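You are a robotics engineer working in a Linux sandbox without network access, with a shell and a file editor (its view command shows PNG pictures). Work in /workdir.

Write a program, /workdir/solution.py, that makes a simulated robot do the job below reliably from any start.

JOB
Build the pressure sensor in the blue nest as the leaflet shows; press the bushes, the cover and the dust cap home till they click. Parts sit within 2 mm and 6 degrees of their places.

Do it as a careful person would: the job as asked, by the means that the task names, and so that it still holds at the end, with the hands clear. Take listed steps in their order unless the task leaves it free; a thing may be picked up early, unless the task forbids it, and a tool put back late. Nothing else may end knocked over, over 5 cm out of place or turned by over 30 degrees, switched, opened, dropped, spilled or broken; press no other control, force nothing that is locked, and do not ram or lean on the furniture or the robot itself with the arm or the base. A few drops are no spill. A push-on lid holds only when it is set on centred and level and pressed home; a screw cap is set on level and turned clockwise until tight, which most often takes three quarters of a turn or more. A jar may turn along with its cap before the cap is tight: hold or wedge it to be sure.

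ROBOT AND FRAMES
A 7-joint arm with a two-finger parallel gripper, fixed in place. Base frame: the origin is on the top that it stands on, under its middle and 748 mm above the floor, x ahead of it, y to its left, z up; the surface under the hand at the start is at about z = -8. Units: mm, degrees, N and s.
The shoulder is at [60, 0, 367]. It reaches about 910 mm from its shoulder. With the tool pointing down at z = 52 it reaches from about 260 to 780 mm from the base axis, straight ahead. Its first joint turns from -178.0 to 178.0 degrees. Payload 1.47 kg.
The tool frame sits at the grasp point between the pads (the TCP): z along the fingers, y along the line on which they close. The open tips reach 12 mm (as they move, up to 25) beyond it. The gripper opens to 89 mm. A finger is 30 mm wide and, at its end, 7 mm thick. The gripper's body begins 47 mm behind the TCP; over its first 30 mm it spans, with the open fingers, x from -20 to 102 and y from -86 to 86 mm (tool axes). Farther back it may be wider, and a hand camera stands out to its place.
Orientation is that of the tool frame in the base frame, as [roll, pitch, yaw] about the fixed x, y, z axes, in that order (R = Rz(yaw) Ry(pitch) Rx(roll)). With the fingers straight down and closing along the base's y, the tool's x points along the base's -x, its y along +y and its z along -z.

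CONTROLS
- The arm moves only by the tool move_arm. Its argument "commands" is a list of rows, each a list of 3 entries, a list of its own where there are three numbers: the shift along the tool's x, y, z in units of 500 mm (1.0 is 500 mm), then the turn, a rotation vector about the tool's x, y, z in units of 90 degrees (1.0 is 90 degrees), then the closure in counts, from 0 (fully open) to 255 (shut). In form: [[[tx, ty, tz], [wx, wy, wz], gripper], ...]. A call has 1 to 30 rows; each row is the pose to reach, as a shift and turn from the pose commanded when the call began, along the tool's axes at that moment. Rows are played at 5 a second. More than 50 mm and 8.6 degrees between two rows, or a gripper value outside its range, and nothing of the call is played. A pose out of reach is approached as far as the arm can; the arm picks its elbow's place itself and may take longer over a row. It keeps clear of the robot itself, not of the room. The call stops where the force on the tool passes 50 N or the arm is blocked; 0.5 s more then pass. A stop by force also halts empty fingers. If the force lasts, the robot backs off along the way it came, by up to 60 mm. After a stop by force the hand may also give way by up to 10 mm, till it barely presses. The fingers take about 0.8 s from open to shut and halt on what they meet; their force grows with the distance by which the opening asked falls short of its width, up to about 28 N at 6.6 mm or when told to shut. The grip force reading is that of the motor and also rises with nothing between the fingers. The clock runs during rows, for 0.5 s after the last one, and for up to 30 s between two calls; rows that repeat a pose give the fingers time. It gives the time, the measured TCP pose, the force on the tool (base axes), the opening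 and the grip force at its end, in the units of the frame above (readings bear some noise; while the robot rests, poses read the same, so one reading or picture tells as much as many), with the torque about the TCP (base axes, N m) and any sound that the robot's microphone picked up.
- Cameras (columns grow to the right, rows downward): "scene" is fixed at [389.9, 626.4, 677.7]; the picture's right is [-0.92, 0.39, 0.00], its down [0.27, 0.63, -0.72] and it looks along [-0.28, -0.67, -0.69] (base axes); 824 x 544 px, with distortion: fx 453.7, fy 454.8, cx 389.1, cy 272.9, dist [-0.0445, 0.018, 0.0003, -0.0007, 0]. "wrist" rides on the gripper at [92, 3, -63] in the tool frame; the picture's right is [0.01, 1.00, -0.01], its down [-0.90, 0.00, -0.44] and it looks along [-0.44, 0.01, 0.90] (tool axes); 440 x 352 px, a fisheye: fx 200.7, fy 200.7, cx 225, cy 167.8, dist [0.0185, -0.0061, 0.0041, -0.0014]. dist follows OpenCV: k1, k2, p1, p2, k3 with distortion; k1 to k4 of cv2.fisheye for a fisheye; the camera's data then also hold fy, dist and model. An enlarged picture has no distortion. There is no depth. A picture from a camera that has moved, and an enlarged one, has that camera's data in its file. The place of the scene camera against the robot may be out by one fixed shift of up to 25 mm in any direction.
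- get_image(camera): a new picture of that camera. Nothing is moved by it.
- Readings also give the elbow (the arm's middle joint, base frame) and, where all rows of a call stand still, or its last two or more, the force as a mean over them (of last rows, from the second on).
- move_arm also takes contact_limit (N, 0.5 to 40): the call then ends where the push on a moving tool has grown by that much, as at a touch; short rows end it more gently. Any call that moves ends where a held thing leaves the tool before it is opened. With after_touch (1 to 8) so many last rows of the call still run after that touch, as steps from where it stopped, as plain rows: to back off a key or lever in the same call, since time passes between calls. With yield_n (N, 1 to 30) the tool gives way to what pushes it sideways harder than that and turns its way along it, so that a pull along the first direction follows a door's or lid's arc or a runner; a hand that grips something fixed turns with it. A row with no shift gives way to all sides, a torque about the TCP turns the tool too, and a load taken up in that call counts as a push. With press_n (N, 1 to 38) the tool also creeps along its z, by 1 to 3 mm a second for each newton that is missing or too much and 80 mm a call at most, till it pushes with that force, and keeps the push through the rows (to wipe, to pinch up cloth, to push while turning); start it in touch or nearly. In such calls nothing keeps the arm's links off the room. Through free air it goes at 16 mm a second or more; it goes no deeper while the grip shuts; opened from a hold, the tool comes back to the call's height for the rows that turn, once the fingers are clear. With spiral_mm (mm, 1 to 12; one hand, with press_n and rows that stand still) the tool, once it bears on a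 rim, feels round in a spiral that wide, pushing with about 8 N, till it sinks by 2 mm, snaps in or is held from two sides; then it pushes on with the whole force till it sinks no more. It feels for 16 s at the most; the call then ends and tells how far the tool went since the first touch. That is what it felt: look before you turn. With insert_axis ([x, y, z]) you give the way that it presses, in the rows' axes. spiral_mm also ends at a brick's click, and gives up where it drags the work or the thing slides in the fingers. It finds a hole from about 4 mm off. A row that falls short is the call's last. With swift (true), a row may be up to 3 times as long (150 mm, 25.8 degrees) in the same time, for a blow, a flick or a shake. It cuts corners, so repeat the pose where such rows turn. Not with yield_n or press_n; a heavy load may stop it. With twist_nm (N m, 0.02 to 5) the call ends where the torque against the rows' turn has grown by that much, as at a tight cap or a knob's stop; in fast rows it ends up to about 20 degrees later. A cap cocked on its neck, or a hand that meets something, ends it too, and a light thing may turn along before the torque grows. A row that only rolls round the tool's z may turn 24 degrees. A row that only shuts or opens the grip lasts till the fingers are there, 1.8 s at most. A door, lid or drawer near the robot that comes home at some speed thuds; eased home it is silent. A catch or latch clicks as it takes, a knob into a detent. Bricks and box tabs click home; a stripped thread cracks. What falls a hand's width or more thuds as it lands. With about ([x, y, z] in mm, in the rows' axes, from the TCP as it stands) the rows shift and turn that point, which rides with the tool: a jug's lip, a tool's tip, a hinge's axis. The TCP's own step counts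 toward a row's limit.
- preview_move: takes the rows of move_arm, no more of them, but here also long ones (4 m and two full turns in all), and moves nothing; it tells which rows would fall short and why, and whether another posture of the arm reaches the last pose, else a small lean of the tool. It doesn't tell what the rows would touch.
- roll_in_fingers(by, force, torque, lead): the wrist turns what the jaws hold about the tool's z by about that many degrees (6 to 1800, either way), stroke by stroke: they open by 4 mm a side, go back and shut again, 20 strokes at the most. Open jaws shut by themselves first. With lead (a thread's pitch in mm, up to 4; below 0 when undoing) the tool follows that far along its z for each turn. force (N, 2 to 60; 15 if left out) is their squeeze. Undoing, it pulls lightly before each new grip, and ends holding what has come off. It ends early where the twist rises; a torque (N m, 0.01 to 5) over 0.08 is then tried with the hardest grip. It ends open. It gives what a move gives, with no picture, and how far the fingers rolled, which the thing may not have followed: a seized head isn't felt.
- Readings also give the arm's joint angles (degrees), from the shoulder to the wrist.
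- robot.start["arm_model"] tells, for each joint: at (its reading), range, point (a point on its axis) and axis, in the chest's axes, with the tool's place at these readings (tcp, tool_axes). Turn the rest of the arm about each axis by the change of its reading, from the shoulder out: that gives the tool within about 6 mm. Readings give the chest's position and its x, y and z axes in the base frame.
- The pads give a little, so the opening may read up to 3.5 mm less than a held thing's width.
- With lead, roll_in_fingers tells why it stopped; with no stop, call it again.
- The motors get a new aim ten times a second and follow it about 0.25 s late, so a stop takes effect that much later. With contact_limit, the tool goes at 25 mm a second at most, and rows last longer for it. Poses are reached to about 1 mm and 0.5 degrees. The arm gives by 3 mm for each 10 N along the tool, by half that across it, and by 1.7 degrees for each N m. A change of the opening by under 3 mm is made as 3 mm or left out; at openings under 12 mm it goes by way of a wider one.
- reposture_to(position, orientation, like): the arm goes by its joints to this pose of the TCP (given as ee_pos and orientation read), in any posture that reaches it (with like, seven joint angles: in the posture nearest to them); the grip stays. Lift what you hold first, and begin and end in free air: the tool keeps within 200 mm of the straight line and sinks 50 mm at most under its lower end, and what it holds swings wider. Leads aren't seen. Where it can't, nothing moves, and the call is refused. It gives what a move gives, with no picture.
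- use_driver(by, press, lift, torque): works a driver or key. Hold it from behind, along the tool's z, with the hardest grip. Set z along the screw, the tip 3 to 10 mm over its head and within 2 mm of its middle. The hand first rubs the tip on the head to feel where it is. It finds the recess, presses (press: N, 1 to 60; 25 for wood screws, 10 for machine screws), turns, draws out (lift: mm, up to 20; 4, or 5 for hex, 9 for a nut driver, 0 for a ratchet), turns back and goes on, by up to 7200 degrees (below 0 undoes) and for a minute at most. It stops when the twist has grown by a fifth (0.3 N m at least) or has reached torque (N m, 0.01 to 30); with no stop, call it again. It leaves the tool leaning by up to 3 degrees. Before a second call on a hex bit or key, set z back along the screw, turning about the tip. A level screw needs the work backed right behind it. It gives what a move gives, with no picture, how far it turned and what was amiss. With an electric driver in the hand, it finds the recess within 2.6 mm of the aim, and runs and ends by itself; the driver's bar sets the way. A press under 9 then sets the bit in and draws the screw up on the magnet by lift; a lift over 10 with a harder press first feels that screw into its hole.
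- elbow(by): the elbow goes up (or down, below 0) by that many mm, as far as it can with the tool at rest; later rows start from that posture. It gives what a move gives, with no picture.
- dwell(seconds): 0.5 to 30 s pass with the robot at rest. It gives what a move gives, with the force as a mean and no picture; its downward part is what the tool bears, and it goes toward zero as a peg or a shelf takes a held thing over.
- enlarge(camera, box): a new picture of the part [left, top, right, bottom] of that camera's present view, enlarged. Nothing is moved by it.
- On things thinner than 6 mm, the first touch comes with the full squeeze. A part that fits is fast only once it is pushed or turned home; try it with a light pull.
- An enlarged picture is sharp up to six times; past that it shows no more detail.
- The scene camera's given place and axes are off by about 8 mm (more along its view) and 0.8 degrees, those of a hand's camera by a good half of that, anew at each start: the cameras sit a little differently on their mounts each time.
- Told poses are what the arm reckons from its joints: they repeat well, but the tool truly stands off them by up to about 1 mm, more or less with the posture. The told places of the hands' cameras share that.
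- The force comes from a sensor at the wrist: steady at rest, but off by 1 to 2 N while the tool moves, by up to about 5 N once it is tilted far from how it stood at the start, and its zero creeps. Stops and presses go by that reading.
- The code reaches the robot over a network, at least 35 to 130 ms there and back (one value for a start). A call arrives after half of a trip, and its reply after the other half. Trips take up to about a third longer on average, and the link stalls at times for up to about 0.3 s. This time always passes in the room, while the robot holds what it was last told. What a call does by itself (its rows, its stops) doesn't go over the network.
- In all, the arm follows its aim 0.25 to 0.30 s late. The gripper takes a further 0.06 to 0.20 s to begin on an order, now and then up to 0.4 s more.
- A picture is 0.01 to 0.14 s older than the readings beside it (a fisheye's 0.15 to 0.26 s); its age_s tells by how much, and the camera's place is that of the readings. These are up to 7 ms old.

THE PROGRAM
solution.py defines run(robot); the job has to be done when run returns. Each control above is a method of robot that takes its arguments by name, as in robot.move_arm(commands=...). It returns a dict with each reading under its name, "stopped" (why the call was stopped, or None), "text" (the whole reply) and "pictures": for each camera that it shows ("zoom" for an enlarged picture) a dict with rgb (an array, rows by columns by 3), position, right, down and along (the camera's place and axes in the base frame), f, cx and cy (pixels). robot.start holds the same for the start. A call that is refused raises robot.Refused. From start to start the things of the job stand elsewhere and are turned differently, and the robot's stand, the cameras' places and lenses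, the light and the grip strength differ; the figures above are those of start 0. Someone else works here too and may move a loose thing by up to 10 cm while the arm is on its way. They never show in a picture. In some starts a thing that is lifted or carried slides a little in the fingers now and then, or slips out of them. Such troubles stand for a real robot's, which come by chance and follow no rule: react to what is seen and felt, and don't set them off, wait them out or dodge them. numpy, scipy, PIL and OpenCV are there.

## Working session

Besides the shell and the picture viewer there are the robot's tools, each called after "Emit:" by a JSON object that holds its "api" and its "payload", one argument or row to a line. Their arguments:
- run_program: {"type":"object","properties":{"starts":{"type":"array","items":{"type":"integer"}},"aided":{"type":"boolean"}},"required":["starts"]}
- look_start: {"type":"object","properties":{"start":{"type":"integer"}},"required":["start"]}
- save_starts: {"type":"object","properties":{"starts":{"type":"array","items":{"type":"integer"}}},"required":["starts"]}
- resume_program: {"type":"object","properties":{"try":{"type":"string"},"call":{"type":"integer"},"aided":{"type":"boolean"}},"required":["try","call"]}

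Start 0 reads:
t: 0.0
ee_pos: [112.2, 468.1, 339.8]
orientation: [-180.0, 0.0, 180.0]
ft_force: [0.0, 0.0, 0.0]
torque: [0.0, 0.0, 0.0]
gripper_width: 88.8
gripper_force: 0.1
joint angles: [77.7, -0.2, 5.9, 115.1, 0.0, 65.1, -96.4]
elbow: [65.8, 51.2, 659.9]
chest position: [0.1, 0.1, 367.0]
chest axes: [[1.0, -0.0002, 0.0], [0.0002, 1.0, 0.0], [0.0, 0.0, 1.0]]
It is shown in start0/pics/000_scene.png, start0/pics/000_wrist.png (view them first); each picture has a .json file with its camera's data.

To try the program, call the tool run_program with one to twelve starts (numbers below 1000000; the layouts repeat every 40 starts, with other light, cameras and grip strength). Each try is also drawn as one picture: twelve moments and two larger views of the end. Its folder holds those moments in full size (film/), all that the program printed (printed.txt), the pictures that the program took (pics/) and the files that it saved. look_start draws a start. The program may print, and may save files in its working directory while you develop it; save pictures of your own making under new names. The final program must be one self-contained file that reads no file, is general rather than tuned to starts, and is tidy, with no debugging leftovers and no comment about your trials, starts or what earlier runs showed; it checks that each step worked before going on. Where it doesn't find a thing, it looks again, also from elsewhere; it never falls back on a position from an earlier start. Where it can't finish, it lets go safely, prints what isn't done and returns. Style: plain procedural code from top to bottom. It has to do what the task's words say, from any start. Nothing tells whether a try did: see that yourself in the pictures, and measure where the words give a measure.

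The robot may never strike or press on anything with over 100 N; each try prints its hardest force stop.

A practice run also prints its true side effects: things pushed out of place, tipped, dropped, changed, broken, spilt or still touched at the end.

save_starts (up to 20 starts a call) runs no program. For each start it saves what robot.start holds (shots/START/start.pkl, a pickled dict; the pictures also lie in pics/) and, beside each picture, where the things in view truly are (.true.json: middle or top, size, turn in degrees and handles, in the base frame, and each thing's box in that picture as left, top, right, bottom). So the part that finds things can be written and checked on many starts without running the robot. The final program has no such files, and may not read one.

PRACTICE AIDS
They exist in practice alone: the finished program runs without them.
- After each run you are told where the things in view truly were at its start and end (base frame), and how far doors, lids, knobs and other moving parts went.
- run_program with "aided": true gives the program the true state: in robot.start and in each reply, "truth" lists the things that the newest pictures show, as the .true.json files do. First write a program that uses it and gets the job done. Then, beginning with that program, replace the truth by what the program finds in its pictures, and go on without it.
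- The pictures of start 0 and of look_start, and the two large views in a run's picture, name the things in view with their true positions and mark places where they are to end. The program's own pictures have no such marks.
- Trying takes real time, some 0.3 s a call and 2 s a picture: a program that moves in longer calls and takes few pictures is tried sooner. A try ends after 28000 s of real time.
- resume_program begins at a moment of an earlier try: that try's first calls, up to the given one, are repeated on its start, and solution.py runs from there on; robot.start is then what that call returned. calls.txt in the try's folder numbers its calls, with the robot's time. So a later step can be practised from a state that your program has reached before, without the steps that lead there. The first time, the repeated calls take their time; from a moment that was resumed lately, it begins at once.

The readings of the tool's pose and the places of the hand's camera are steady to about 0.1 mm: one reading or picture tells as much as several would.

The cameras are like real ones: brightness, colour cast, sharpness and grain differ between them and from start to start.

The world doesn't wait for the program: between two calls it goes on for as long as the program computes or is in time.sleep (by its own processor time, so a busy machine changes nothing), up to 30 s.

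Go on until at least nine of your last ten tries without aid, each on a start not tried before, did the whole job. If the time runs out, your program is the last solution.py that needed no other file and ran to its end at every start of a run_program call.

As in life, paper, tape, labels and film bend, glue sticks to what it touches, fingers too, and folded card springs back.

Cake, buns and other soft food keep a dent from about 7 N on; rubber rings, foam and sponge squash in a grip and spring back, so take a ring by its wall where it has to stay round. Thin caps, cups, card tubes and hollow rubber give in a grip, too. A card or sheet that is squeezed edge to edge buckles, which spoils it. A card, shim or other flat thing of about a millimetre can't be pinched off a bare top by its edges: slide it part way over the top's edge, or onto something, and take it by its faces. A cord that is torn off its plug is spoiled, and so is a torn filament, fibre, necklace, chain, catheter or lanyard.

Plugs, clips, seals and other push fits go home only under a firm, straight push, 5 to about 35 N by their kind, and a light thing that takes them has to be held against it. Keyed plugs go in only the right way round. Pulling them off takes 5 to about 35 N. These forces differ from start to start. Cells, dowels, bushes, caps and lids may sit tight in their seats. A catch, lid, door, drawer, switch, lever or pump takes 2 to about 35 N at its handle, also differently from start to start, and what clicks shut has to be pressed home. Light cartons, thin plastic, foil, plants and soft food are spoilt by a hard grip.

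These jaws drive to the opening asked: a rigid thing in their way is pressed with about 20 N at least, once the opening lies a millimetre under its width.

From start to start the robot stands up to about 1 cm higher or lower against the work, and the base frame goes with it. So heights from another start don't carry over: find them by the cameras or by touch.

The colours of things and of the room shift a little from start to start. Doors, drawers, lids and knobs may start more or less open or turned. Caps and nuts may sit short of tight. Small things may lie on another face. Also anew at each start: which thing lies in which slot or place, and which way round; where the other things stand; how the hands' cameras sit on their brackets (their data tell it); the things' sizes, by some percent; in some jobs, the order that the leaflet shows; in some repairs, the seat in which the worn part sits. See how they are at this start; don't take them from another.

```bash
cd /workdir; ls -laR . | head -50; cat start0/pics/*.json; nproc; free -g; python3 -c "import cv2, numpy, scipy; print(cv2.__version__, numpy.__version__, scipy.__version__)"
```

```text
.:
total 16
drwxr-xr-x  4 agent agent 4096 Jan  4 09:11 .
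drwxr-xr-x 22 root  root  4096 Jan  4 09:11 ..
drwxr-xr-x  2 agent agent 4096 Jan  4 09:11 pics
drwxr-xr-x  3 agent agent 4096 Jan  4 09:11 start0

./pics:
total 8
drwxr-xr-x 2 agent agent 4096 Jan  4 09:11 .
drwxr-xr-x 4 agent agent 4096 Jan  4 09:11 ..

./start0:
total 12
drwxr-xr-x 3 agent agent 4096 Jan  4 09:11 .
drwxr-xr-x 4 agent agent 4096 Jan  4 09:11 ..
drwxr-xr-x 2 agent agent 4096 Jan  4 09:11 pics

./start0/pics:
total 900
drwxr-xr-x 2 agent agent   4096 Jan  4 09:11 .
drwxr-xr-x 3 agent agent   4096 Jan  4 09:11 ..
-rw-r--r-- 1 agent agent    271 Jan  1  1970 000_scene.json
-rw-r--r-- 1 agent agent 687107 Jan  1  1970 000_scene.png
-rw-r--r-- 1 agent agent    270 Jan  1  1970 000_wrist.json
-rw-r--r-- 1 agent agent 216384 Jan  1  1970 000_wrist.png
{"position": [389.9, 626.4, 677.7], "right": [-0.9194, 0.3934, 0.0], "down": [0.2714, 0.6342, -0.724], "along": [-0.2848, -0.6656, -0.6898], "f": 453.7, "cx": 389.1, "cy": 272.9, "fy": 454.8, "dist": [-0.0445, 0.018, 0.0003, -0.0007, 0], "model": "radial", "age_s": 0.04}{"position": [21.3, 470.8, 402.1], "right": [-0.0106, 0.9999, 0.0081], "down": [0.8967, 0.006, 0.4426], "along": [0.4425, 0.0119, -0.8967], "f": 200.7, "cx": 225.0, "cy": 167.8, "fy": 200.7, "dist": [0.0185, -0.0061, 0.0041, -0.0014], "model": "fisheye", "age_s": 0.223}2
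               total        used        free      shared  buff/cache   available
Mem:               3           0           3           0           0           3
Swap:              0           0           0
4.12.0 2.3.5 1.16.1
```

View /workdir/start0/pics/000_scene.png

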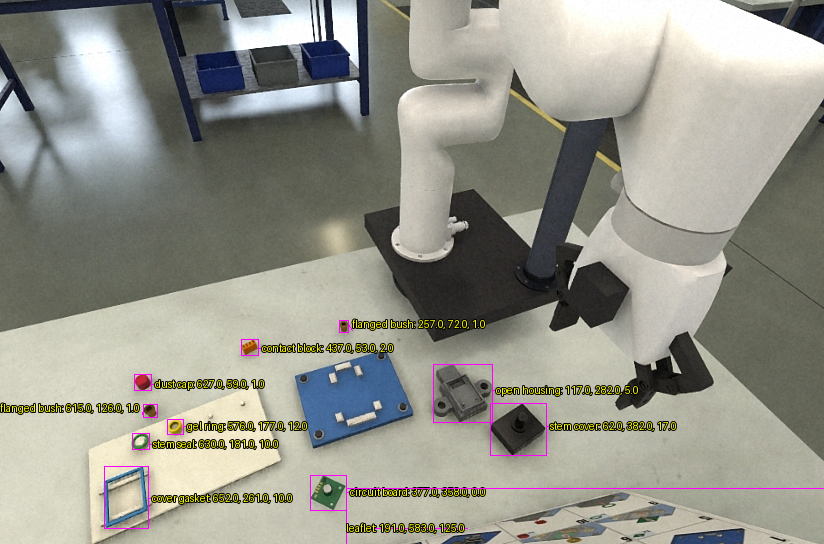

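View /workdir/start0/pics/000_wrist.png

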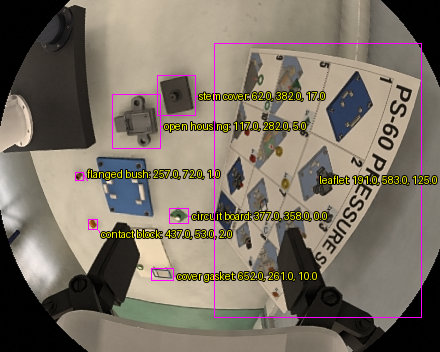

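Emit:
{"api": "save_starts", "payload": {
  "starts": [0,1,2,3,4,5,6,7,8,9,10,11,12,13,14,15,16,17,18,19]
}}

```text
shots/0: start.pkl, pics/000_scene.true.json, pics/000_wrist.true.json
shots/1: start.pkl, pics/000_scene.true.json, pics/000_wrist.true.json
shots/2: start.pkl, pics/000_scene.true.json, pics/000_wrist.true.json
shots/3: start.pkl, pics/000_scene.true.json, pics/000_wrist.true.json
shots/4: start.pkl, pics/000_scene.true.json, pics/000_wrist.true.json
shots/5: start.pkl, pics/000_scene.true.json, pics/000_wrist.true.json
shots/6: start.pkl, pics/000_scene.true.json, pics/000_wrist.true.json
shots/7: start.pkl, pics/000_scene.true.json, pics/000_wrist.true.json
shots/8: start.pkl, pics/000_scene.true.json, pics/000_wrist.true.json
shots/9: start.pkl, pics/000_scene.true.json, pics/000_wrist.true.json
shots/10: start.pkl, pics/000_scene.true.json, pics/000_wrist.true.json
shots/11: start.pkl, pics/000_scene.true.json, pics/000_wrist.true.json
shots/12: start.pkl, pics/000_scene.true.json, pics/000_wrist.true.json
shots/13: start.pkl, pics/000_scene.true.json, pics/000_wrist.true.json
shots/14: start.pkl, pics/000_scene.true.json, pics/000_wrist.true.json
shots/15: start.pkl, pics/000_scene.true.json, pics/000_wrist.true.json
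shots/16: start.pkl, pics/000_scene.true.json, pics/000_wrist.true.json
shots/17: start.pkl, pics/000_scene.true.json, pics/000_wrist.true.json
shots/18: start.pkl, pics/000_scene.true.json, pics/000_wrist.true.json
shots/19: start.pkl, pics/000_scene.true.json, pics/000_wrist.true.json
```

Emit:
{"api": "look_start", "payload": {
  "start": 1
}}

```text
t: 0.0
ee_pos: [368.6, -291.4, 277.3]
orientation: [-180.0, 0.0, 179.9]
ft_force: [0.0, 0.0, 0.0]
torque: [0.0, 0.0, 0.0]
gripper_width: 88.8
gripper_force: 0.1
joint angles: [-48.1, -5.1, 4.7, 131.2, 0.5, 53.9, 136.3]
elbow: [80.0, -16.1, 664.0]
chest position: [0.1, -0.1, 367.1]
chest axes: [[1.0, 0.0003, 0.0], [-0.0003, 1.0, 0.0], [0.0, 0.0, 1.0]]
pictures: runs/002_start1/pics/000_scene.png, runs/002_start1/pics/000_wrist.png
```

Emit:
{"api": "save_starts", "payload": {
  "starts": [20,21,22,23,24,25,26,27,28,29,30,31,32,33,34,35,36,37,38,39]
}}

```text
shots/20: start.pkl, pics/000_scene.true.json, pics/000_wrist.true.json
shots/21: start.pkl, pics/000_scene.true.json, pics/000_wrist.true.json
shots/22: start.pkl, pics/000_scene.true.json, pics/000_wrist.true.json
shots/23: start.pkl, pics/000_scene.true.json, pics/000_wrist.true.json
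shots/24: start.pkl, pics/000_scene.true.json, pics/000_wrist.true.json
shots/25: start.pkl, pics/000_scene.true.json, pics/000_wrist.true.json
shots/26: start.pkl, pics/000_scene.true.json, pics/000_wrist.true.json
shots/27: start.pkl, pics/000_scene.true.json, pics/000_wrist.true.json
shots/28: start.pkl, pics/000_scene.true.json, pics/000_wrist.true.json
shots/29: start.pkl, pics/000_scene.true.json, pics/000_wrist.true.json
shots/30: start.pkl, pics/000_scene.true.json, pics/000_wrist.true.json
shots/31: start.pkl, pics/000_scene.true.json, pics/000_wrist.true.json
shots/32: start.pkl, pics/000_scene.true.json, pics/000_wrist.true.json
shots/33: start.pkl, pics/000_scene.true.json, pics/000_wrist.true.json
shots/34: start.pkl, pics/000_scene.true.json, pics/000_wrist.true.json
shots/35: start.pkl, pics/000_scene.true.json, pics/000_wrist.true.json
shots/36: start.pkl, pics/000_scene.true.json, pics/000_wrist.true.json
shots/37: start.pkl, pics/000_scene.true.json, pics/000_wrist.true.json
shots/38: start.pkl, pics/000_scene.true.json, pics/000_wrist.true.json
shots/39: start.pkl, pics/000_scene.true.json, pics/000_wrist.true.json
```

```bash
cd /workdir; ls -R shots/0; cat shots/0/pics/000_scene.true.json; echo; cat shots/0/pics/000_wrist.true.json; python3 -c "
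import pickle
d=pickle.load(open('shots/0/start.pkl','rb'))
for k,v in d.items():
    if k=='pictures':
        for c,p in v.items(): print(c,{a:(b if a!='rgb' else b.shape) for a,b in p.items()})
    else: print(k,v)
"; pip list 2>/dev/null; which gcc g++ cc
```

```text
shots/0:
pics
start.pkl

shots/0/pics:
000_scene.json
000_scene.png
000_scene.true.json
000_wrist.json
000_wrist.png
000_wrist.true.json
{"time_s": 0.0, "things": [{"name": "open housing", "centre": [117.0, 282.0, 5.0], "size": [114.0, 97.0, 27.0], "yaw": 3.0, "tilt": 0, "foot_top_z": [-8.0, 19.0], "box": [433, 364, 492, 422]}, {"name": "contact block", "centre": [437.0, 53.0, 2.0], "size": [26.0, 11.0, 20.0], "yaw": 15.0, "tilt": 0, "foot_top_z": [-8.0, 12.0], "box": [241, 339, 258, 355]}, {"name": "circuit board", "centre": [377.0, 358.0, 0.0], "size": [38.0, 39.0, 16.0], "yaw": 43.0, "tilt": 0, "foot_top_z": [-8.0, 8.0], "box": [310, 475, 346, 510]}, {"name": "gel ring", "centre": [576.0, 177.0, 12.0], "size": [20.0, 20.0, 9.0], "yaw": 4.0, "tilt": 0, "foot_top_z": [8.0, 17.0], "box": [167, 419, 183, 434]}, {"name": "cover gasket", "centre": [652.0, 261.0, 10.0], "size": [54.0, 69.0, 4.0], "yaw": 3.0, "tilt": 0, "foot_top_z": [8.0, 12.0], "box": [104, 466, 148, 528]}, {"name": "stem seal", "centre": [630.0, 181.0, 10.0], "size": [26.0, 26.0, 4.0], "yaw": -179.0, "tilt": 0, "foot_top_z": [8.0, 12.0], "box": [132, 433, 149, 449]}, {"name": "stem cover", "centre": [62.0, 382.0, 17.0], "size": [54.0, 69.0, 50.0], "yaw": -80.0, "tilt": 0, "foot_top_z": [-8.0, 41.0], "box": [490, 403, 546, 455]}, {"name": "flanged bush", "centre": [615.0, 126.0, 1.0], "size": [17.0, 17.0, 18.0], "yaw": -106.0, "tilt": 0, "foot_top_z": [-8.0, 10.0], "box": [143, 404, 157, 417]}, {"name": "flanged bush", "centre": [257.0, 72.0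, 1.0], "size": [17.0, 17.0, 18.0], "yaw": -156.0, "tilt": 0, "foot_top_z": [-8.0, 10.0], "box": [339, 320, 348, 332]}, {"name": "dust cap", "centre": [627.0, 59.0, 1.0], "size": [22.0, 22.0, 17.0], "yaw": -141.0, "tilt": 0, "foot_top_z": [-8.0, 9.0], "box": [134, 374, 151, 390]}, {"name": "leaflet", "centre": [191.0, 583.0, 125.0], "size": [420.0, 193.0, 265.0], "yaw": -11.0, "tilt": 0, "foot_top_z": [-8.0, 257.0], "box": [346, 488, 827, 566]}]}
{"time_s": 0.0, "things": [{"name": "open housing", "centre": [117.0, 282.0, 5.0], "size": [114.0, 97.0, 27.0], "yaw": 3.0, "tilt": 0, "foot_top_z": [-8.0, 19.0], "box": [112, 94, 160, 148]}, {"name": "contact block", "centre": [437.0, 53.0, 2.0], "size": [26.0, 11.0, 20.0], "yaw": 15.0, "tilt": 0, "foot_top_z": [-8.0, 12.0], "box": [88, 219, 97, 229]}, {"name": "circuit board", "centre": [377.0, 358.0, 0.0], "size": [38.0, 39.0, 16.0], "yaw": 43.0, "tilt": 0, "foot_top_z": [-8.0, 8.0], "box": [169, 208, 188, 223]}, {"name": "gel ring", "centre": [576.0, 177.0, 12.0], "size": [20.0, 20.0, 9.0], "yaw": 4.0, "tilt": 0, "foot_top_z": [8.0, 17.0]}, {"name": "cover gasket", "centre": [652.0, 261.0, 10.0], "size": [54.0, 69.0, 4.0], "yaw": 3.0, "tilt": 0, "foot_top_z": [8.0, 12.0], "box": [151, 268, 173, 280]}, {"name": "stem seal", "centre": [630.0, 181.0, 10.0], "size": [26.0, 26.0, 4.0], "yaw": -179.0, "tilt": 0, "foot_top_z": [8.0, 12.0]}, {"name": "stem cover", "centre": [62.0, 382.0, 17.0], "size": [54.0, 69.0, 50.0], "yaw": -80.0, "tilt": 0, "foot_top_z": [-8.0, 41.0], "box": [157, 75, 195, 115]}, {"name": "flanged bush", "centre": [615.0, 126.0, 1.0], "size": [17.0, 17.0, 18.0], "yaw": -106.0, "tilt": 0, "foot_top_z": [-8.0, 10.0]}, {"name": "flanged bush", "centre": [257.0, 72.0, 1.0], "size": [17.0, 17.0, 18.0], "yaw": -156.0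, "tilt": 0, "foot_top_z": [-8.0, 10.0], "box": [75, 172, 83, 180]}, {"name": "dust cap", "centre": [627.0, 59.0, 1.0], "size": [22.0, 22.0, 17.0], "yaw": -141.0, "tilt": 0, "foot_top_z": [-8.0, 9.0]}, {"name": "leaflet", "centre": [191.0, 583.0, 125.0], "size": [420.0, 193.0, 265.0], "yaw": -11.0, "tilt": 0, "foot_top_z": [-8.0, 257.0], "box": [214, 43, 421, 317]}]}stopped None
text t: 0.0
ee_pos: [112.2, 468.1, 339.8]
orientation: [-180.0, 0.0, 180.0]
ft_force: [0.0, 0.0, 0.0]
torque: [0.0, 0.0, 0.0]
gripper_width: 88.8
gripper_force: 0.1
joint angles: [77.7, -0.2, 5.9, 115.1, 0.0, 65.1, -96.4]
elbow: [65.8, 51.2, 659.9]
chest position: [0.1, 0.1, 367.0]
chest axes: [[1.0, -0.0002, 0.0], [0.0002, 1.0, 0.0], [0.0, 0.0, 1.0]]
t 0.0
ee_pos [112.2, 468.1, 339.8]
orientation [-180.0, 0.0, 180.0]
ft_force [0.0, 0.0, 0.0]
torque [0.0, 0.0, 0.0]
gripper_width 88.8
gripper_force 0.1
joint angles [77.7, -0.2, 5.9, 115.1, 0.0, 65.1, -96.4]
elbow [65.8, 51.2, 659.9]
chest position [0.1, 0.1, 367.0]
chest axes [[1.0, -0.0002, 0.0], [0.0002, 1.0, 0.0], [0.0, 0.0, 1.0]]
scene {'position': array([389.9, 626.4, 677.7]), 'right': array([-0.9194,  0.3934,  0.    ]), 'down': array([ 0.2714,  0.6342, -0.724 ]), 'along': array([-0.2848, -0.6656, -0.6898]), 'f': 453.7, 'cx': 389.1, 'cy': 272.9, 'fy': 454.8, 'dist': array([-0.0445,  0.018 ,  0.0003, -0.0007,  0.    ]), 'model': 'radial', 'age_s': 0.04, 'rgb': (544, 824, 3)}
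wrist {'position': array([ 21.3, 470.8, 402.1]), 'right': array([-0.0106,  0.9999,  0.0081]), 'down': array([0.8967, 0.006 , 0.4426]), 'along': array([ 0.4425,  0.0119, -0.8967]), 'f': 200.7, 'cx': 225.0, 'cy': 167.8, 'fy': 200.7, 'dist': array([ 0.0185, -0.0061,  0.0041, -0.0014]), 'model': 'fisheye', 'age_s': 0.223, 'rgb': (352, 440, 3)}
arm_model {'at': [77.73, -0.18, 5.9, 115.07, 0.01, 65.11, -96.36], 'range': [[-175.0, 175.0], [-116.0, 118.0], [-175.0, 175.0], [-3.0, 181.0], [-175.0, 175.0], [-95.0, 178.0], [-175.0, 175.0]], 'point': [[60.0, 0.0, 0.0], [60.0, 0.0, 0.0], [59.8, -0.9, 293.0], [65.6, 51.3, 293.2], [103.7, 392.5, 219.4], [103.7, 392.5, 219.4], [112.2, 468.0, 122.4]], 'axis': [[0.0, 0.0, 1.0], [-0.9772, 0.2125, 0.0], [-0.0007, -0.0031, 1.0], [-0.9938, 0.1109, -0.0003], [0.1007, 0.9016, -0.4208], [-0.9938, 0.111, -0.0002], [0.0002, 0.0001, -1.0]], 'slides': [False, False, False, False, False, False, False], 'tcp': [112.2, 468.0, -27.4], 'tool_axes': [[-1.0, 0.0003, -0.0002], [0.0003, 1.0, 0.0001], [0.0002, 0.0001, -1.0]]}which: no gcc in (/usr/local/sbin:/usr/local/bin:/usr/sbin:/usr/bin:/sbin:/bin)
which: no g++ in (/usr/local/sbin:/usr/local/bin:/usr/sbin:/usr/bin:/sbin:/bin)
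which: no cc in (/usr/local/sbin:/usr/local/bin:/usr/sbin:/usr/bin:/sbin:/bin)
```

View /workdir/runs/002_start1/pics/000_scene.png

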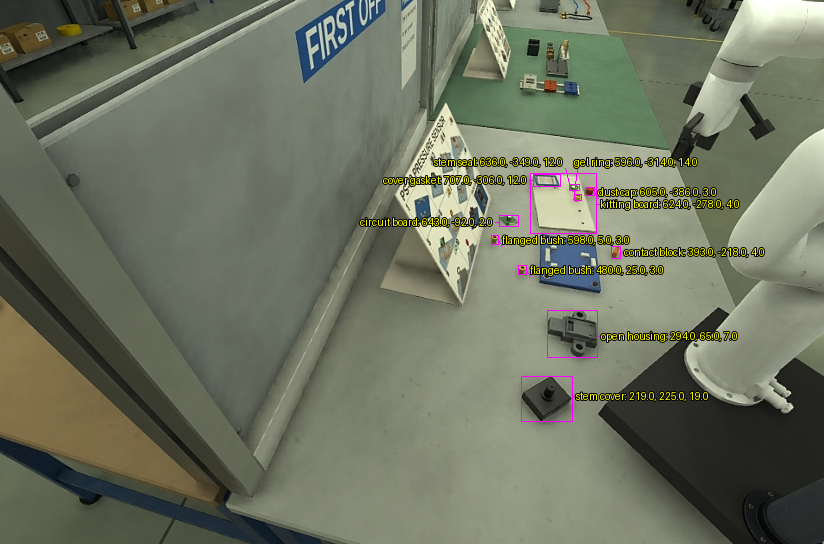

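View /workdir/runs/002_start1/pics/000_wrist.png

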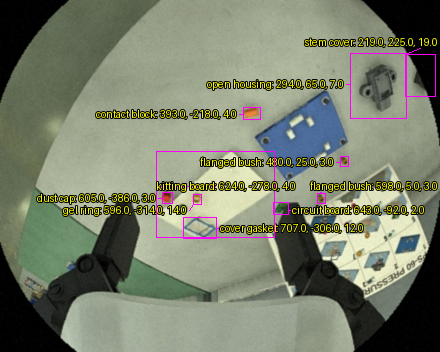

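```bash
cd /workdir; mkdir -p dev view; cat > dev/mont.py <<'E'
import pickle, numpy as np, cv2
for part in range(4):
    ims=[]
    for s in range(part*10,part*10+10):
        d=pickle.load(open(f'shots/{s}/start.pkl','rb'))
        a=d['pictures']['scene']['rgb']; b=d['pictures']['wrist']['rgb']
        a=cv2.resize(a,(530,350),interpolation=cv2.INTER_AREA); b=cv2.resize(b,(438,350))
        im=np.hstack([a,b]).copy()
        cv2.putText(im,str(s),(5,25),0,1,(255,0,0),2)
        ims.append(im)
    m=np.vstack([np.hstack(ims[i:i+2]) for i in range(0,10,2)])
    cv2.imwrite(f'view/m{part}.png',m[...,::-1])
E
python3 dev/mont.py
python3 - <<'E'
import pickle, json, numpy as np
for s in range(40):
    d=pickle.load(open(f'/workdir/shots/{s}/start.pkl','rb'))
    T={}
    for c in ['scene','wrist']:
        for t in json.load(open(f'/workdir/shots/{s}/pics/000_{c}.true.json'))['things']:
            T[(t['name'],tuple(t['centre']))]=t
    p=d['pictures']
    print(s,d['ee_pos'],d['orientation'],p['scene']['position'],p['scene']['f'],p['wrist']['f'],p['scene']['rgb'].shape,p['wrist']['rgb'].shape)
    if s<8:
      for k,t in sorted(T.items()): print('   ',t['name'],t['centre'],t['size'],t['yaw'],t['tilt'],t['foot_top_z'])
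E
```

```text
0 [112.2, 468.1, 339.8] [-180.0, 0.0, 180.0] [389.9 626.4 677.7] 453.7 200.7 (544, 824, 3) (352, 440, 3)
    circuit board [377.0, 358.0, 0.0] [38.0, 39.0, 16.0] 43.0 0 [-8.0, 8.0]
    contact block [437.0, 53.0, 2.0] [26.0, 11.0, 20.0] 15.0 0 [-8.0, 12.0]
    cover gasket [652.0, 261.0, 10.0] [54.0, 69.0, 4.0] 3.0 0 [8.0, 12.0]
    dust cap [627.0, 59.0, 1.0] [22.0, 22.0, 17.0] -141.0 0 [-8.0, 9.0]
    flanged bush [257.0, 72.0, 1.0] [17.0, 17.0, 18.0] -156.0 0 [-8.0, 10.0]
    flanged bush [615.0, 126.0, 1.0] [17.0, 17.0, 18.0] -106.0 0 [-8.0, 10.0]
    gel ring [576.0, 177.0, 12.0] [20.0, 20.0, 9.0] 4.0 0 [8.0, 17.0]
    leaflet [191.0, 583.0, 125.0] [420.0, 193.0, 265.0] -11.0 0 [-8.0, 257.0]
    open housing [117.0, 282.0, 5.0] [114.0, 97.0, 27.0] 3.0 0 [-8.0, 19.0]
    stem cover [62.0, 382.0, 17.0] [54.0, 69.0, 50.0] -80.0 0 [-8.0, 41.0]
    stem seal [630.0, 181.0, 10.0] [26.0, 26.0, 4.0] -179.0 0 [8.0, 12.0]
1 [368.6, -291.4, 277.3] [-180.0, 0.0, 179.9] [ 70.9 635.4 679.4] 410.6 201.9 (544, 824, 3) (352, 440, 3)
    circuit board [643.0, -92.0, 2.0] [37.0, 38.0, 16.0] -101.0 0 [-6.0, 10.0]
    contact block [393.0, -218.0, 4.0] [26.0, 11.0, 20.0] 110.0 0 [-6.0, 14.0]
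    cover gasket [707.0, -306.0, 12.0] [53.0, 68.0, 4.0] -36.0 0 [10.0, 14.0]
    dust cap [605.0, -386.0, 3.0] [22.0, 22.0, 17.0] -75.0 0 [-6.0, 11.0]
    flanged bush [480.0, 25.0, 3.0] [17.0, 17.0, 18.0] 39.0 0 [-6.0, 12.0]
    flanged bush [598.0, 5.0, 3.0] [17.0, 17.0, 18.0] 36.0 0 [-6.0, 12.0]
    gel ring [596.0, -314.0, 14.0] [20.0, 20.0, 9.0] -41.0 0 [10.0, 19.0]
    kitting board [624.0, -278.0, 4.0] [267.0, 150.0, 19.0] -41.0 0 [-6.0, 13.0]
    open housing [294.0, 65.0, 7.0] [113.0, 96.0, 27.0] 129.0 0 [-6.0, 21.0]
    stem cover [219.0, 225.0, 19.0] [53.0, 68.0, 49.0] 176.0 0 [-6.0, 43.0]
    stem seal [636.0, -349.0, 12.0] [26.0, 26.0, 4.0] 136.0 0 [10.0, 14.0]
2 [519.5, -125.2, 271.5] [-179.8, 0.0, -179.9] [ 225.1 -625.3  518.9] 367.7 203.1 (544, 824, 3) (352, 440, 3)
    circuit board [755.0, 319.0, 1.0] [36.0, 37.0, 15.0] 167.0 0 [-6.0, 9.0]
    contact block [376.0, 357.0, 3.0] [25.0, 10.0, 19.0] -164.0 0 [-6.0, 13.0]
    cover gasket [644.0, 280.0, 11.0] [52.0, 66.0, 4.0] -161.0 0 [9.0, 14.0]
    dust cap [386.0, 165.0, 2.0] [21.0, 21.0, 16.0] 31.0 0 [-6.0, 10.0]
    flanged bush [349.0, 76.0, 3.0] [16.0, 16.0, 18.0] -177.0 0 [-6.0, 11.0]
    flanged bush [634.0, 102.0, 3.0] [16.0, 16.0, 18.0] 147.0 0 [-6.0, 11.0]
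    gel ring [565.0, 207.0, 14.0] [20.0, 20.0, 8.0] 2.0 0 [9.0, 18.0]
    open housing [253.0, 123.0, 7.0] [109.0, 93.0, 26.0] 142.0 0 [-6.0, 20.0]
    stem cover [162.0, 357.0, 18.0] [52.0, 66.0, 47.0] 10.0 0 [-6.0, 41.0]
    stem seal [616.0, 209.0, 11.0] [25.0, 25.0, 4.0] 8.0 0 [9.0, 14.0]
3 [455.6, -81.9, 338.6] [-180.0, 0.0, -179.9] [217.7 479.  674.6] 409.8 209.6 (544, 824, 3) (352, 440, 3)
    circuit board [561.0, 387.0, 1.0] [37.0, 38.0, 15.0] 166.0 0 [-7.0, 8.0]
    contact block [451.0, 376.0, 3.0] [25.0, 11.0, 20.0] 143.0 0 [-7.0, 12.0]
    cover gasket [667.0, 273.0, 11.0] [53.0, 68.0, 4.0] -19.0 0 [9.0, 13.0]
    dust cap [561.0, 53.0, 1.0] [22.0, 22.0, 17.0] -175.0 0 [-7.0, 10.0]
    flanged bush [621.0, 35.0, 2.0] [17.0, 17.0, 18.0] -76.0 0 [-7.0, 11.0]
    flanged bush [792.0, 189.0, 2.0] [17.0, 17.0, 18.0] -27.0 0 [-7.0, 11.0]
    gel ring [572.0, 209.0, 13.0] [20.0, 20.0, 8.0] -7.0 0 [9.0, 17.0]
    open housing [333.0, 357.0, 6.0] [113.0, 96.0, 27.0] 43.0 0 [-7.0, 19.0]
    stem cover [171.0, 224.0, 17.0] [53.0, 68.0, 49.0] -96.0 0 [-7.0, 42.0]
    stem seal [624.0, 202.0, 11.0] [25.0, 25.0, 4.0] -5.0 0 [9.0, 13.0]
4 [424.5, 68.0, 334.2] [-180.0, 0.0, 179.9] [216.3 487.  674.4] 359.8 221.5 (544, 824, 3) (352, 440, 3)
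    circuit board [482.0, 118.0, 5.0] [36.0, 37.0, 15.0] -115.0 0 [-3.0, 12.0]
    contact block [155.0, 433.0, 7.0] [25.0, 10.0, 19.0] 37.0 0 [-3.0, 16.0]
    cover gasket [645.0, 359.0, 15.0] [51.0, 66.0, 4.0] -8.0 0 [13.0, 17.0]
    dust cap [357.0, 361.0, 5.0] [21.0, 21.0, 16.0] 18.0 0 [-3.0, 14.0]
    flanged bush [134.0, 374.0, 6.0] [16.0, 16.0, 17.0] -152.0 0 [-3.0, 15.0]
    flanged bush [284.0, 418.0, 6.0] [16.0, 16.0, 17.0] -70.0 0 [-3.0, 15.0]
    gel ring [562.0, 290.0, 17.0] [20.0, 20.0, 8.0] -2.0 0 [13.0, 21.0]
    kitting board [561.0, 333.0, 6.0] [257.0, 144.0, 19.0] -2.0 0 [-3.0, 16.0]
    open housing [76.0, 306.0, 10.0] [109.0, 93.0, 26.0] 87.0 0 [-3.0, 23.0]
    stem cover [47.0, 430.0, 21.0] [51.0, 66.0, 47.0] -107.0 0 [-3.0, 44.0]
    stem seal [613.0, 288.0, 15.0] [25.0, 25.0, 4.0] 175.0 0 [13.0, 17.0]
5 [451.7, -102.2, 332.3] [-180.0, 0.0, 180.0] [ 55.2 617.3 531.7] 373.4 196.7 (544, 824, 3) (352, 440, 3)
    circuit board [319.0, -388.0, 2.0] [35.0, 36.0, 14.0] -36.0 0 [-6.0, 9.0]
    contact block [446.0, -483.0, 3.0] [24.0, 10.0, 18.0] 62.0 0 [-6.0, 12.0]
    cover gasket [597.0, -432.0, 11.0] [49.0, 63.0, 4.0] 129.0 0 [9.0, 13.0]
    dust cap [551.0, -384.0, 10.0] [20.0, 20.0, 16.0] 144.0 0 [2.0, 18.0]
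    flanged bush [275.0, -283.0, 3.0] [16.0, 16.0, 17.0] -158.0 0 [-6.0, 11.0]
    flanged bush [769.0, -275.0, 3.0] [16.0, 16.0, 17.0] -114.0 0 [-6.0, 11.0]
    gel ring [502.0, -400.0, 13.0] [19.0, 19.0, 8.0] -62.0 0 [9.0, 17.0]
    kitting board [538.0, -378.0, 3.0] [247.0, 138.0, 18.0] -62.0 0 [-6.0, 12.0]
    leaflet [578.0, 113.0, 127.0] [420.0, 193.0, 265.0] -47.0 0 [-6.0, 260.0]
    open housing [357.0, 8.0, 7.0] [105.0, 89.0, 25.0] -169.0 0 [-6.0, 19.0]
    stem cover [251.0, 87.0, 17.0] [49.0, 63.0, 45.0] 127.0 0 [-6.0, 40.0]
    stem seal [526.0, -443.0, 11.0] [24.0, 24.0, 4.0] -81.0 0 [9.0, 13.0]
6 [155.6, 458.5, 296.1] [-180.0, 0.0, 180.0] [ 385.1 -480.7  674.7] 349.3 207.0 (544, 824, 3) (352, 440, 3)
    circuit board [567.0, 77.0, -2.0] [37.0, 38.0, 15.0] 91.0 0 [-10.0, 6.0]
    contact block [658.0, 106.0, 0.0] [25.0, 11.0, 19.0] 107.0 0 [-10.0, 10.0]
    cover gasket [712.0, 348.0, 8.0] [53.0, 67.0, 4.0] 167.0 0 [6.0, 10.0]
    dust cap [568.0, 325.0, 7.0] [21.0, 21.0, 17.0] 13.0 0 [-1.0, 16.0]
    flanged bush [202.0, 270.0, -1.0] [17.0, 17.0, 18.0] 69.0 0 [-10.0, 8.0]
    flanged bush [768.0, 221.0, -1.0] [17.0, 17.0, 18.0] 131.0 0 [-10.0, 8.0]
    gel ring [606.0, 301.0, 10.0] [20.0, 20.0, 8.0] -19.0 0 [6.0, 15.0]
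    leaflet [319.0, 607.0, 123.0] [420.0, 193.0, 265.0] 3.0 0 [-10.0, 256.0]
    open housing [182.0, 114.0, 4.0] [112.0, 95.0, 26.0] 14.0 0 [-10.0, 17.0]
    stem cover [85.0, 349.0, 15.0] [53.0, 67.0, 48.0] -137.0 0 [-10.0, 39.0]
    stem seal [655.0, 283.0, 8.0] [25.0, 25.0, 4.0] 173.0 0 [6.0, 10.0]
7 [451.2, -103.4, 276.9] [-180.0, 0.0, -179.9] [236.3 489.  680.2] 421.4 196.8 (544, 824, 3) (352, 440, 3)
    circuit board [693.0, 141.0, 7.0] [35.0, 36.0, 15.0] 33.0 0 [0.0, 14.0]
    contact block [409.0, 395.0, 9.0] [24.0, 10.0, 19.0] -98.0 0 [0.0, 18.0]
    cover gasket [679.0, 314.0, 17.0] [50.0, 65.0, 4.0] 13.0 0 [15.0, 19.0]
    dust cap [768.0, 436.0, 8.0] [21.0, 21.0, 16.0] 7.0 0 [0.0, 16.0]
    flanged bush [607.0, 385.0, 8.0] [16.0, 16.0, 17.0] 120.0 0 [0.0, 17.0]
    flanged bush [665.0, 18.0, 8.0] [16.0, 16.0, 17.0] 26.0 0 [0.0, 17.0]
    gel ring [597.0, 245.0, 19.0] [19.0, 19.0, 8.0] -5.0 0 [15.0, 23.0]
    open housing [267.0, 420.0, 12.0] [107.0, 91.0, 25.0] -98.0 0 [0.0, 25.0]
    stem cover [190.0, 244.0, 23.0] [50.0, 65.0, 46.0] -100.0 0 [0.0, 46.0]
    stem seal [647.0, 240.0, 17.0] [24.0, 24.0, 4.0] 155.0 0 [15.0, 19.0]
8 [419.8, 165.2, 320.6] [-180.0, 0.0, 180.0] [  74.1 -481.7  525.1] 419.9 215.2 (544, 824, 3) (352, 440, 3)
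9 [368.7, 129.9, 306.1] [179.9, 0.0, -179.9] [ 46.7 623.2 518.7] 413.8 206.1 (544, 824, 3) (352, 440, 3)
10 [442.0, 299.6, 335.3] [179.9, 0.1, 179.9] [227.5 625.1 521.8] 375.1 192.6 (544, 824, 3) (352, 440, 3)
11 [458.7, 273.2, 306.8] [180.0, -0.1, 179.6] [ 242.9 -484.7  524.8] 360.7 194.3 (544, 824, 3) (352, 440, 3)
12 [460.9, 44.0, 301.1] [180.0, 0.1, -179.9] [225.  634.1 671.5] 318.1 206.5 (544, 824, 3) (352, 440, 3)
13 [461.8, 26.1, 282.4] [-180.0, 0.0, -179.9] [233.1 490.2 673. ] 371.1 210.4 (544, 824, 3) (352, 440, 3)
14 [353.5, 330.4, 288.6] [180.0, 0.0, 180.0] [228.8 647.7 675.2] 367.2 199.2 (544, 824, 3) (352, 440, 3)
15 [285.7, -230.9, 304.2] [180.0, 0.0, -180.0] [  62.2 -637.7  670.5] 376.9 198.0 (544, 824, 3) (352, 440, 3)
16 [466.8, -114.2, 260.6] [-180.0, 0.0, 179.9] [ 60.5 475.1 519.4] 407.1 198.3 (544, 824, 3) (352, 440, 3)
17 [269.9, 277.8, 230.6] [180.0, 0.0, 180.0] [ 62.1 498.6 668.1] 416.3 219.1 (544, 824, 3) (352, 440, 3)
18 [458.4, 61.8, 266.9] [-179.9, 0.1, 180.0] [225.7 485.8 677. ] 391.1 210.9 (544, 824, 3) (352, 440, 3)
19 [251.3, -273.5, 256.4] [180.0, 0.0, 180.0] [224.5 475.1 523. ] 357.7 202.1 (544, 824, 3) (352, 440, 3)
20 [370.7, 126.0, 299.0] [-180.0, 0.0, 179.9] [ 63.2 489.4 676.4] 421.9 203.2 (544, 824, 3) (352, 440, 3)
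21 [442.3, -137.8, 342.3] [-180.0, 0.1, -180.0] [ 71.8 478.6 531.2] 465.2 221.9 (544, 824, 3) (352, 440, 3)
22 [227.3, -309.9, 271.8] [-180.0, 0.0, 180.0] [ 395.  -631.4  671.4] 464.3 212.2 (544, 824, 3) (352, 440, 3)
23 [115.8, -339.9, 275.3] [-179.9, 0.0, 179.9] [ 390.  -498.2  669.6] 313.4 195.3 (544, 824, 3) (352, 440, 3)
24 [463.1, -12.0, 342.5] [-180.0, 0.0, -179.9] [ 50.6 623.9 681.5] 482.6 213.0 (544, 824, 3) (352, 440, 3)
25 [52.1, 501.4, 274.5] [179.9, 0.0, 180.0] [ 388.3 -626.2  684.8] 468.4 194.4 (544, 824, 3) (352, 440, 3)
26 [267.4, 313.5, 251.8] [180.0, 0.0, -180.0] [ 392.3 -622.   528. ] 416.6 198.2 (544, 824, 3) (352, 440, 3)
27 [427.0, -135.0, 320.4] [-180.0, 0.0, 179.9] [415.5 477.7 684.1] 344.1 207.8 (544, 824, 3) (352, 440, 3)
28 [346.6, -307.4, 325.0] [180.0, 0.0, -180.0] [ 43.7 616.3 535.2] 341.6 215.8 (544, 824, 3) (352, 440, 3)
29 [503.0, -179.3, 253.4] [-180.0, 0.0, 180.0] [ 63.3 625.6 687.7] 372.3 193.2 (544, 824, 3) (352, 440, 3)
30 [292.5, 341.5, 266.8] [-180.0, 0.0, -180.0] [ 416.3 -482.   678.6] 381.1 195.1 (544, 824, 3) (352, 440, 3)
31 [71.8, 364.6, 308.6] [180.0, 0.0, -180.0] [393.2 480.1 672.5] 367.4 199.3 (544, 824, 3) (352, 440, 3)
32 [231.6, 457.3, 274.8] [180.0, 0.0, -180.0] [ 406.7 -472.9  678.7] 435.9 200.0 (544, 824, 3) (352, 440, 3)
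33 [450.7, 105.5, 303.2] [180.0, 0.0, -180.0] [  65.  -622.4  527.1] 495.0 196.4 (544, 824, 3) (352, 440, 3)
34 [120.8, -519.6, 298.9] [180.0, 0.0, -180.0] [378.4 483.2 686.5] 365.8 220.3 (544, 824, 3) (352, 440, 3)
35 [342.9, 399.1, 240.1] [180.0, 0.0, -180.0] [ 387.6 -619.   694.6] 457.2 211.9 (544, 824, 3) (352, 440, 3)
36 [438.0, 114.4, 346.1] [179.9, 0.0, -180.0] [222.  475.1 520.9] 374.5 214.8 (544, 824, 3) (352, 440, 3)
37 [461.4, 226.1, 294.2] [180.0, 0.0, -179.9] [233.5 644.9 669.8] 341.9 210.6 (544, 824, 3) (352, 440, 3)
38 [295.8, 392.0, 332.1] [-180.0, 0.0, 179.8] [392.3 648.5 667.6] 360.5 195.9 (544, 824, 3) (352, 440, 3)
39 [248.2, -326.7, 255.6] [-180.0, 0.0, -179.9] [ 392.2 -493.9  514.6] 352.7 212.1 (544, 824, 3) (352, 440, 3)
```

View /workdir/view/m0.png

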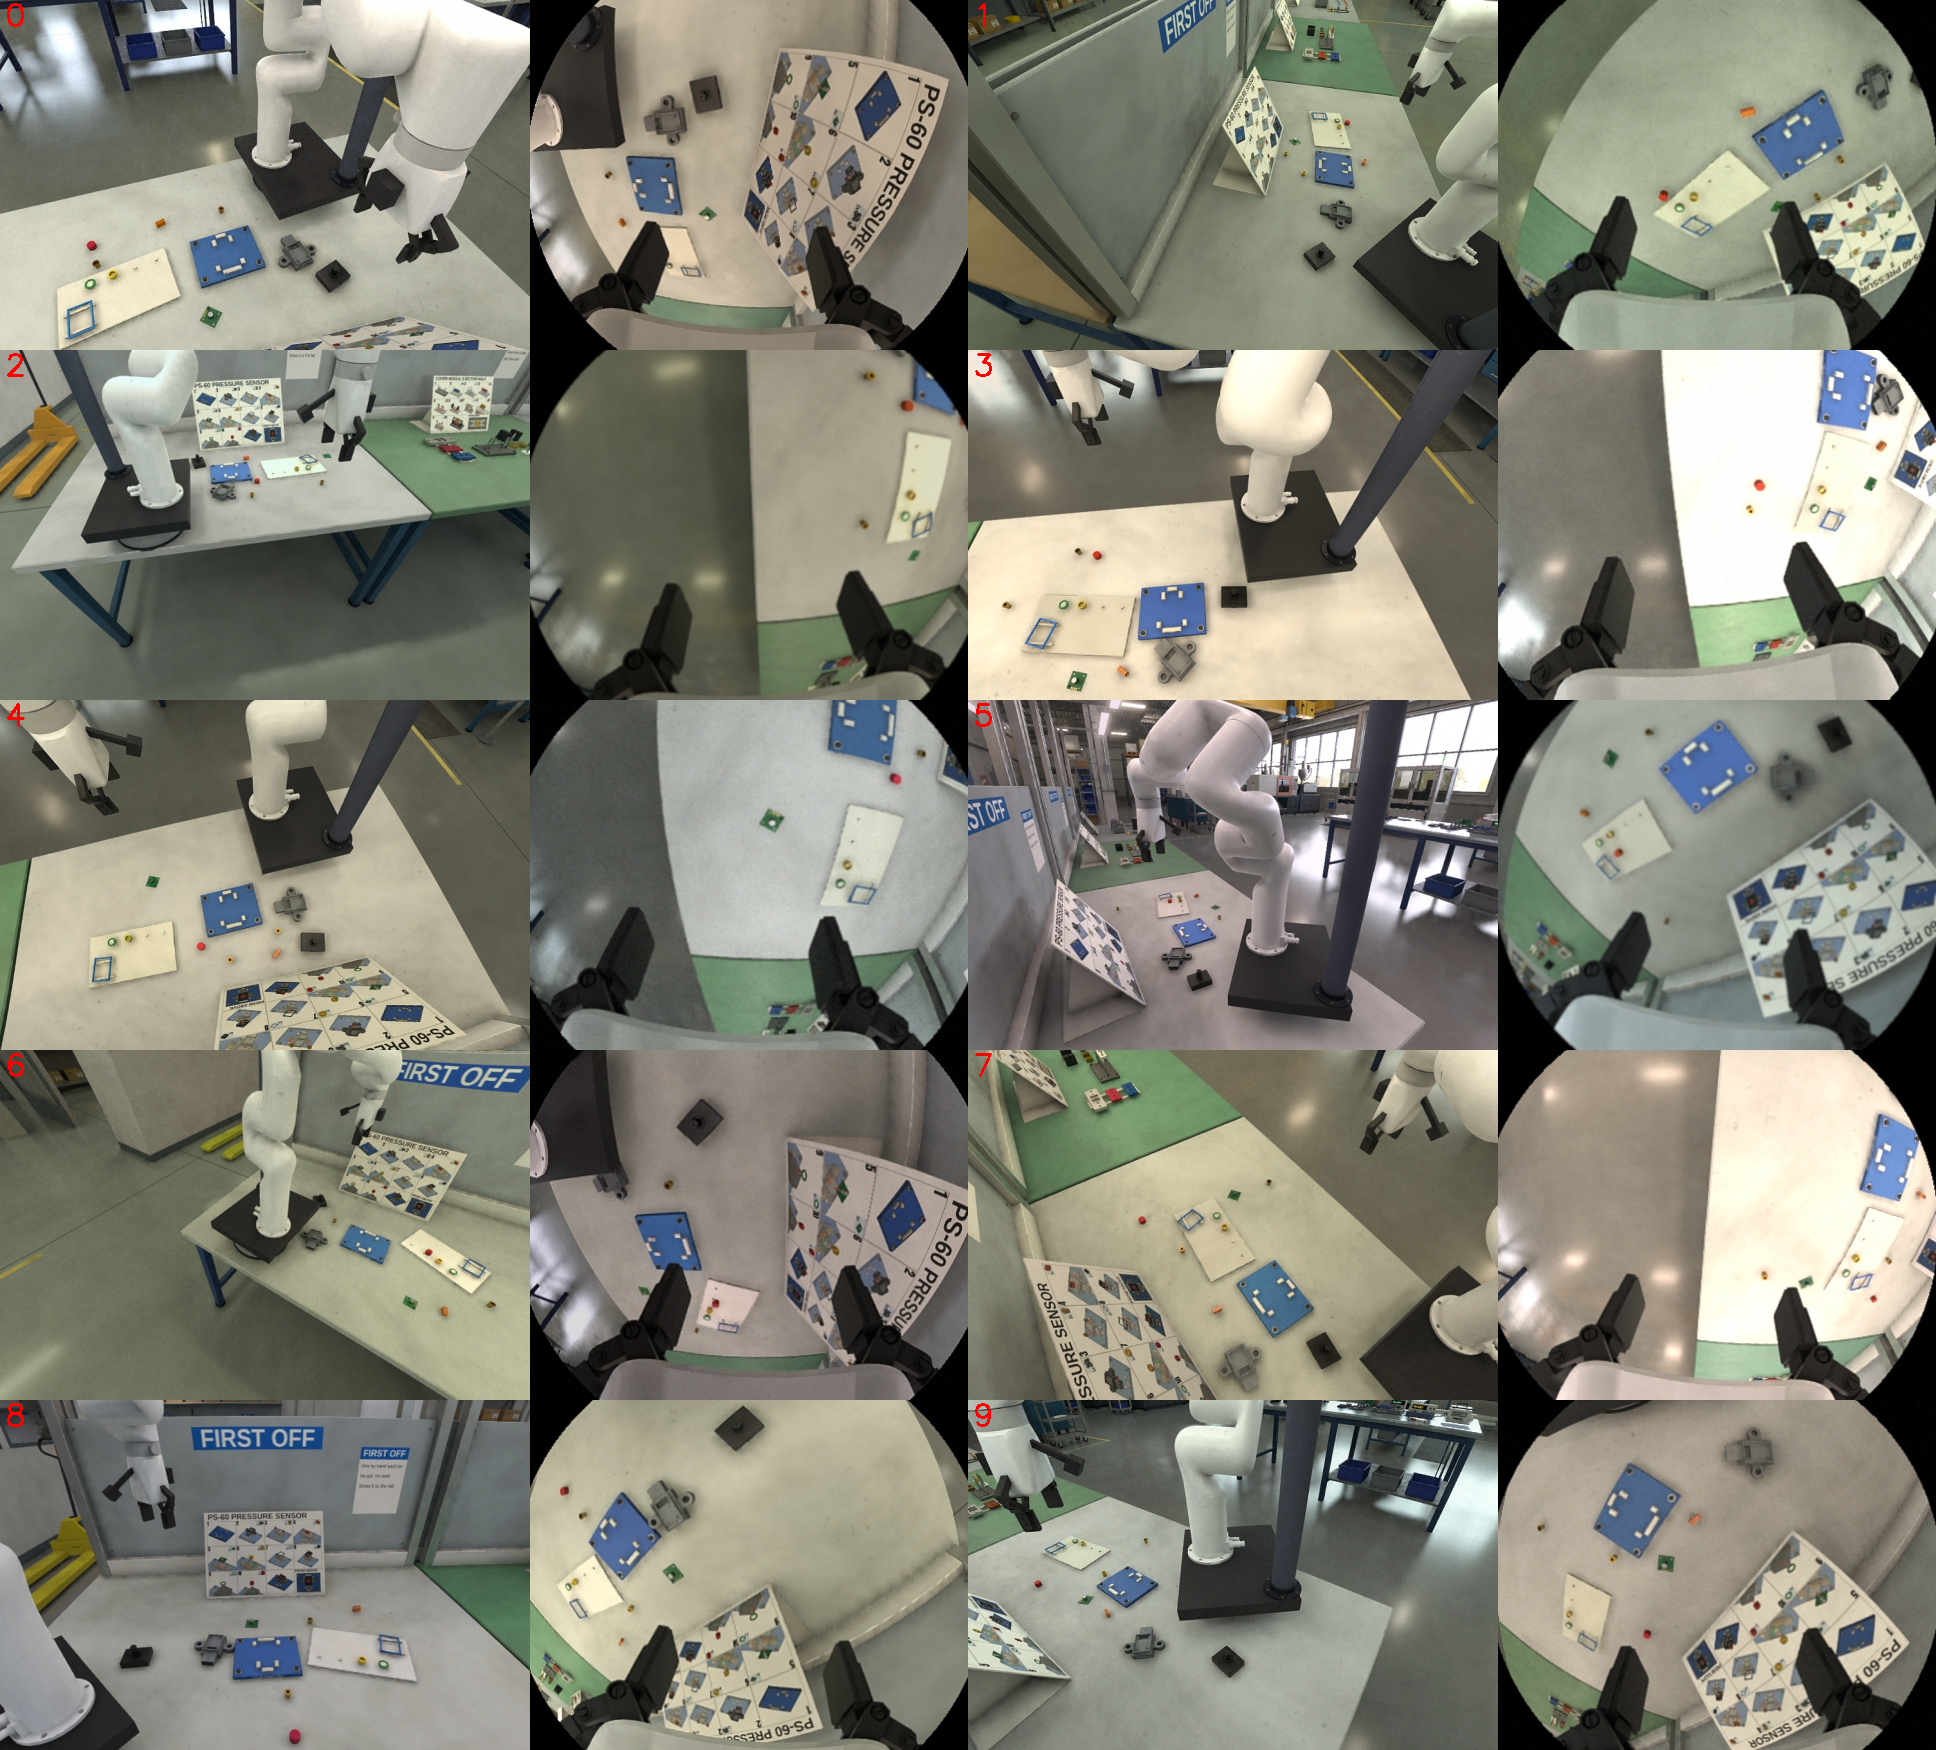

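```bash
cd /workdir; cat > solution.py <<'E'
import numpy as np, cv2, pickle, time
def run(robot):
    print(robot.start.get('truth'))
    print(dir(robot))
    r=robot.enlarge(camera='scene',box=[310,165,520,315])
    print(r['text']); 
    z=r['pictures']['zoom']; print({k:(v if k!='rgb' else v.shape) for k,v in z.items()})
    for b in ([315,185,415,250],[410,185,510,250],[315,245,415,310],[410,245,510,310]):
        r=robot.enlarge(camera='scene',box=b)
        z=r['pictures']['zoom']; print({k:(v if k!='rgb' else v.shape) for k,v in z.items()})
    r=robot.enlarge(camera='wrist',box=[50,70,170,190])
    z=r['pictures']['zoom']; print({k:(v if k!='rgb' else v.shape) for k,v in z.items()})
    print(r['text'])
E
```

```text
(no output)
```

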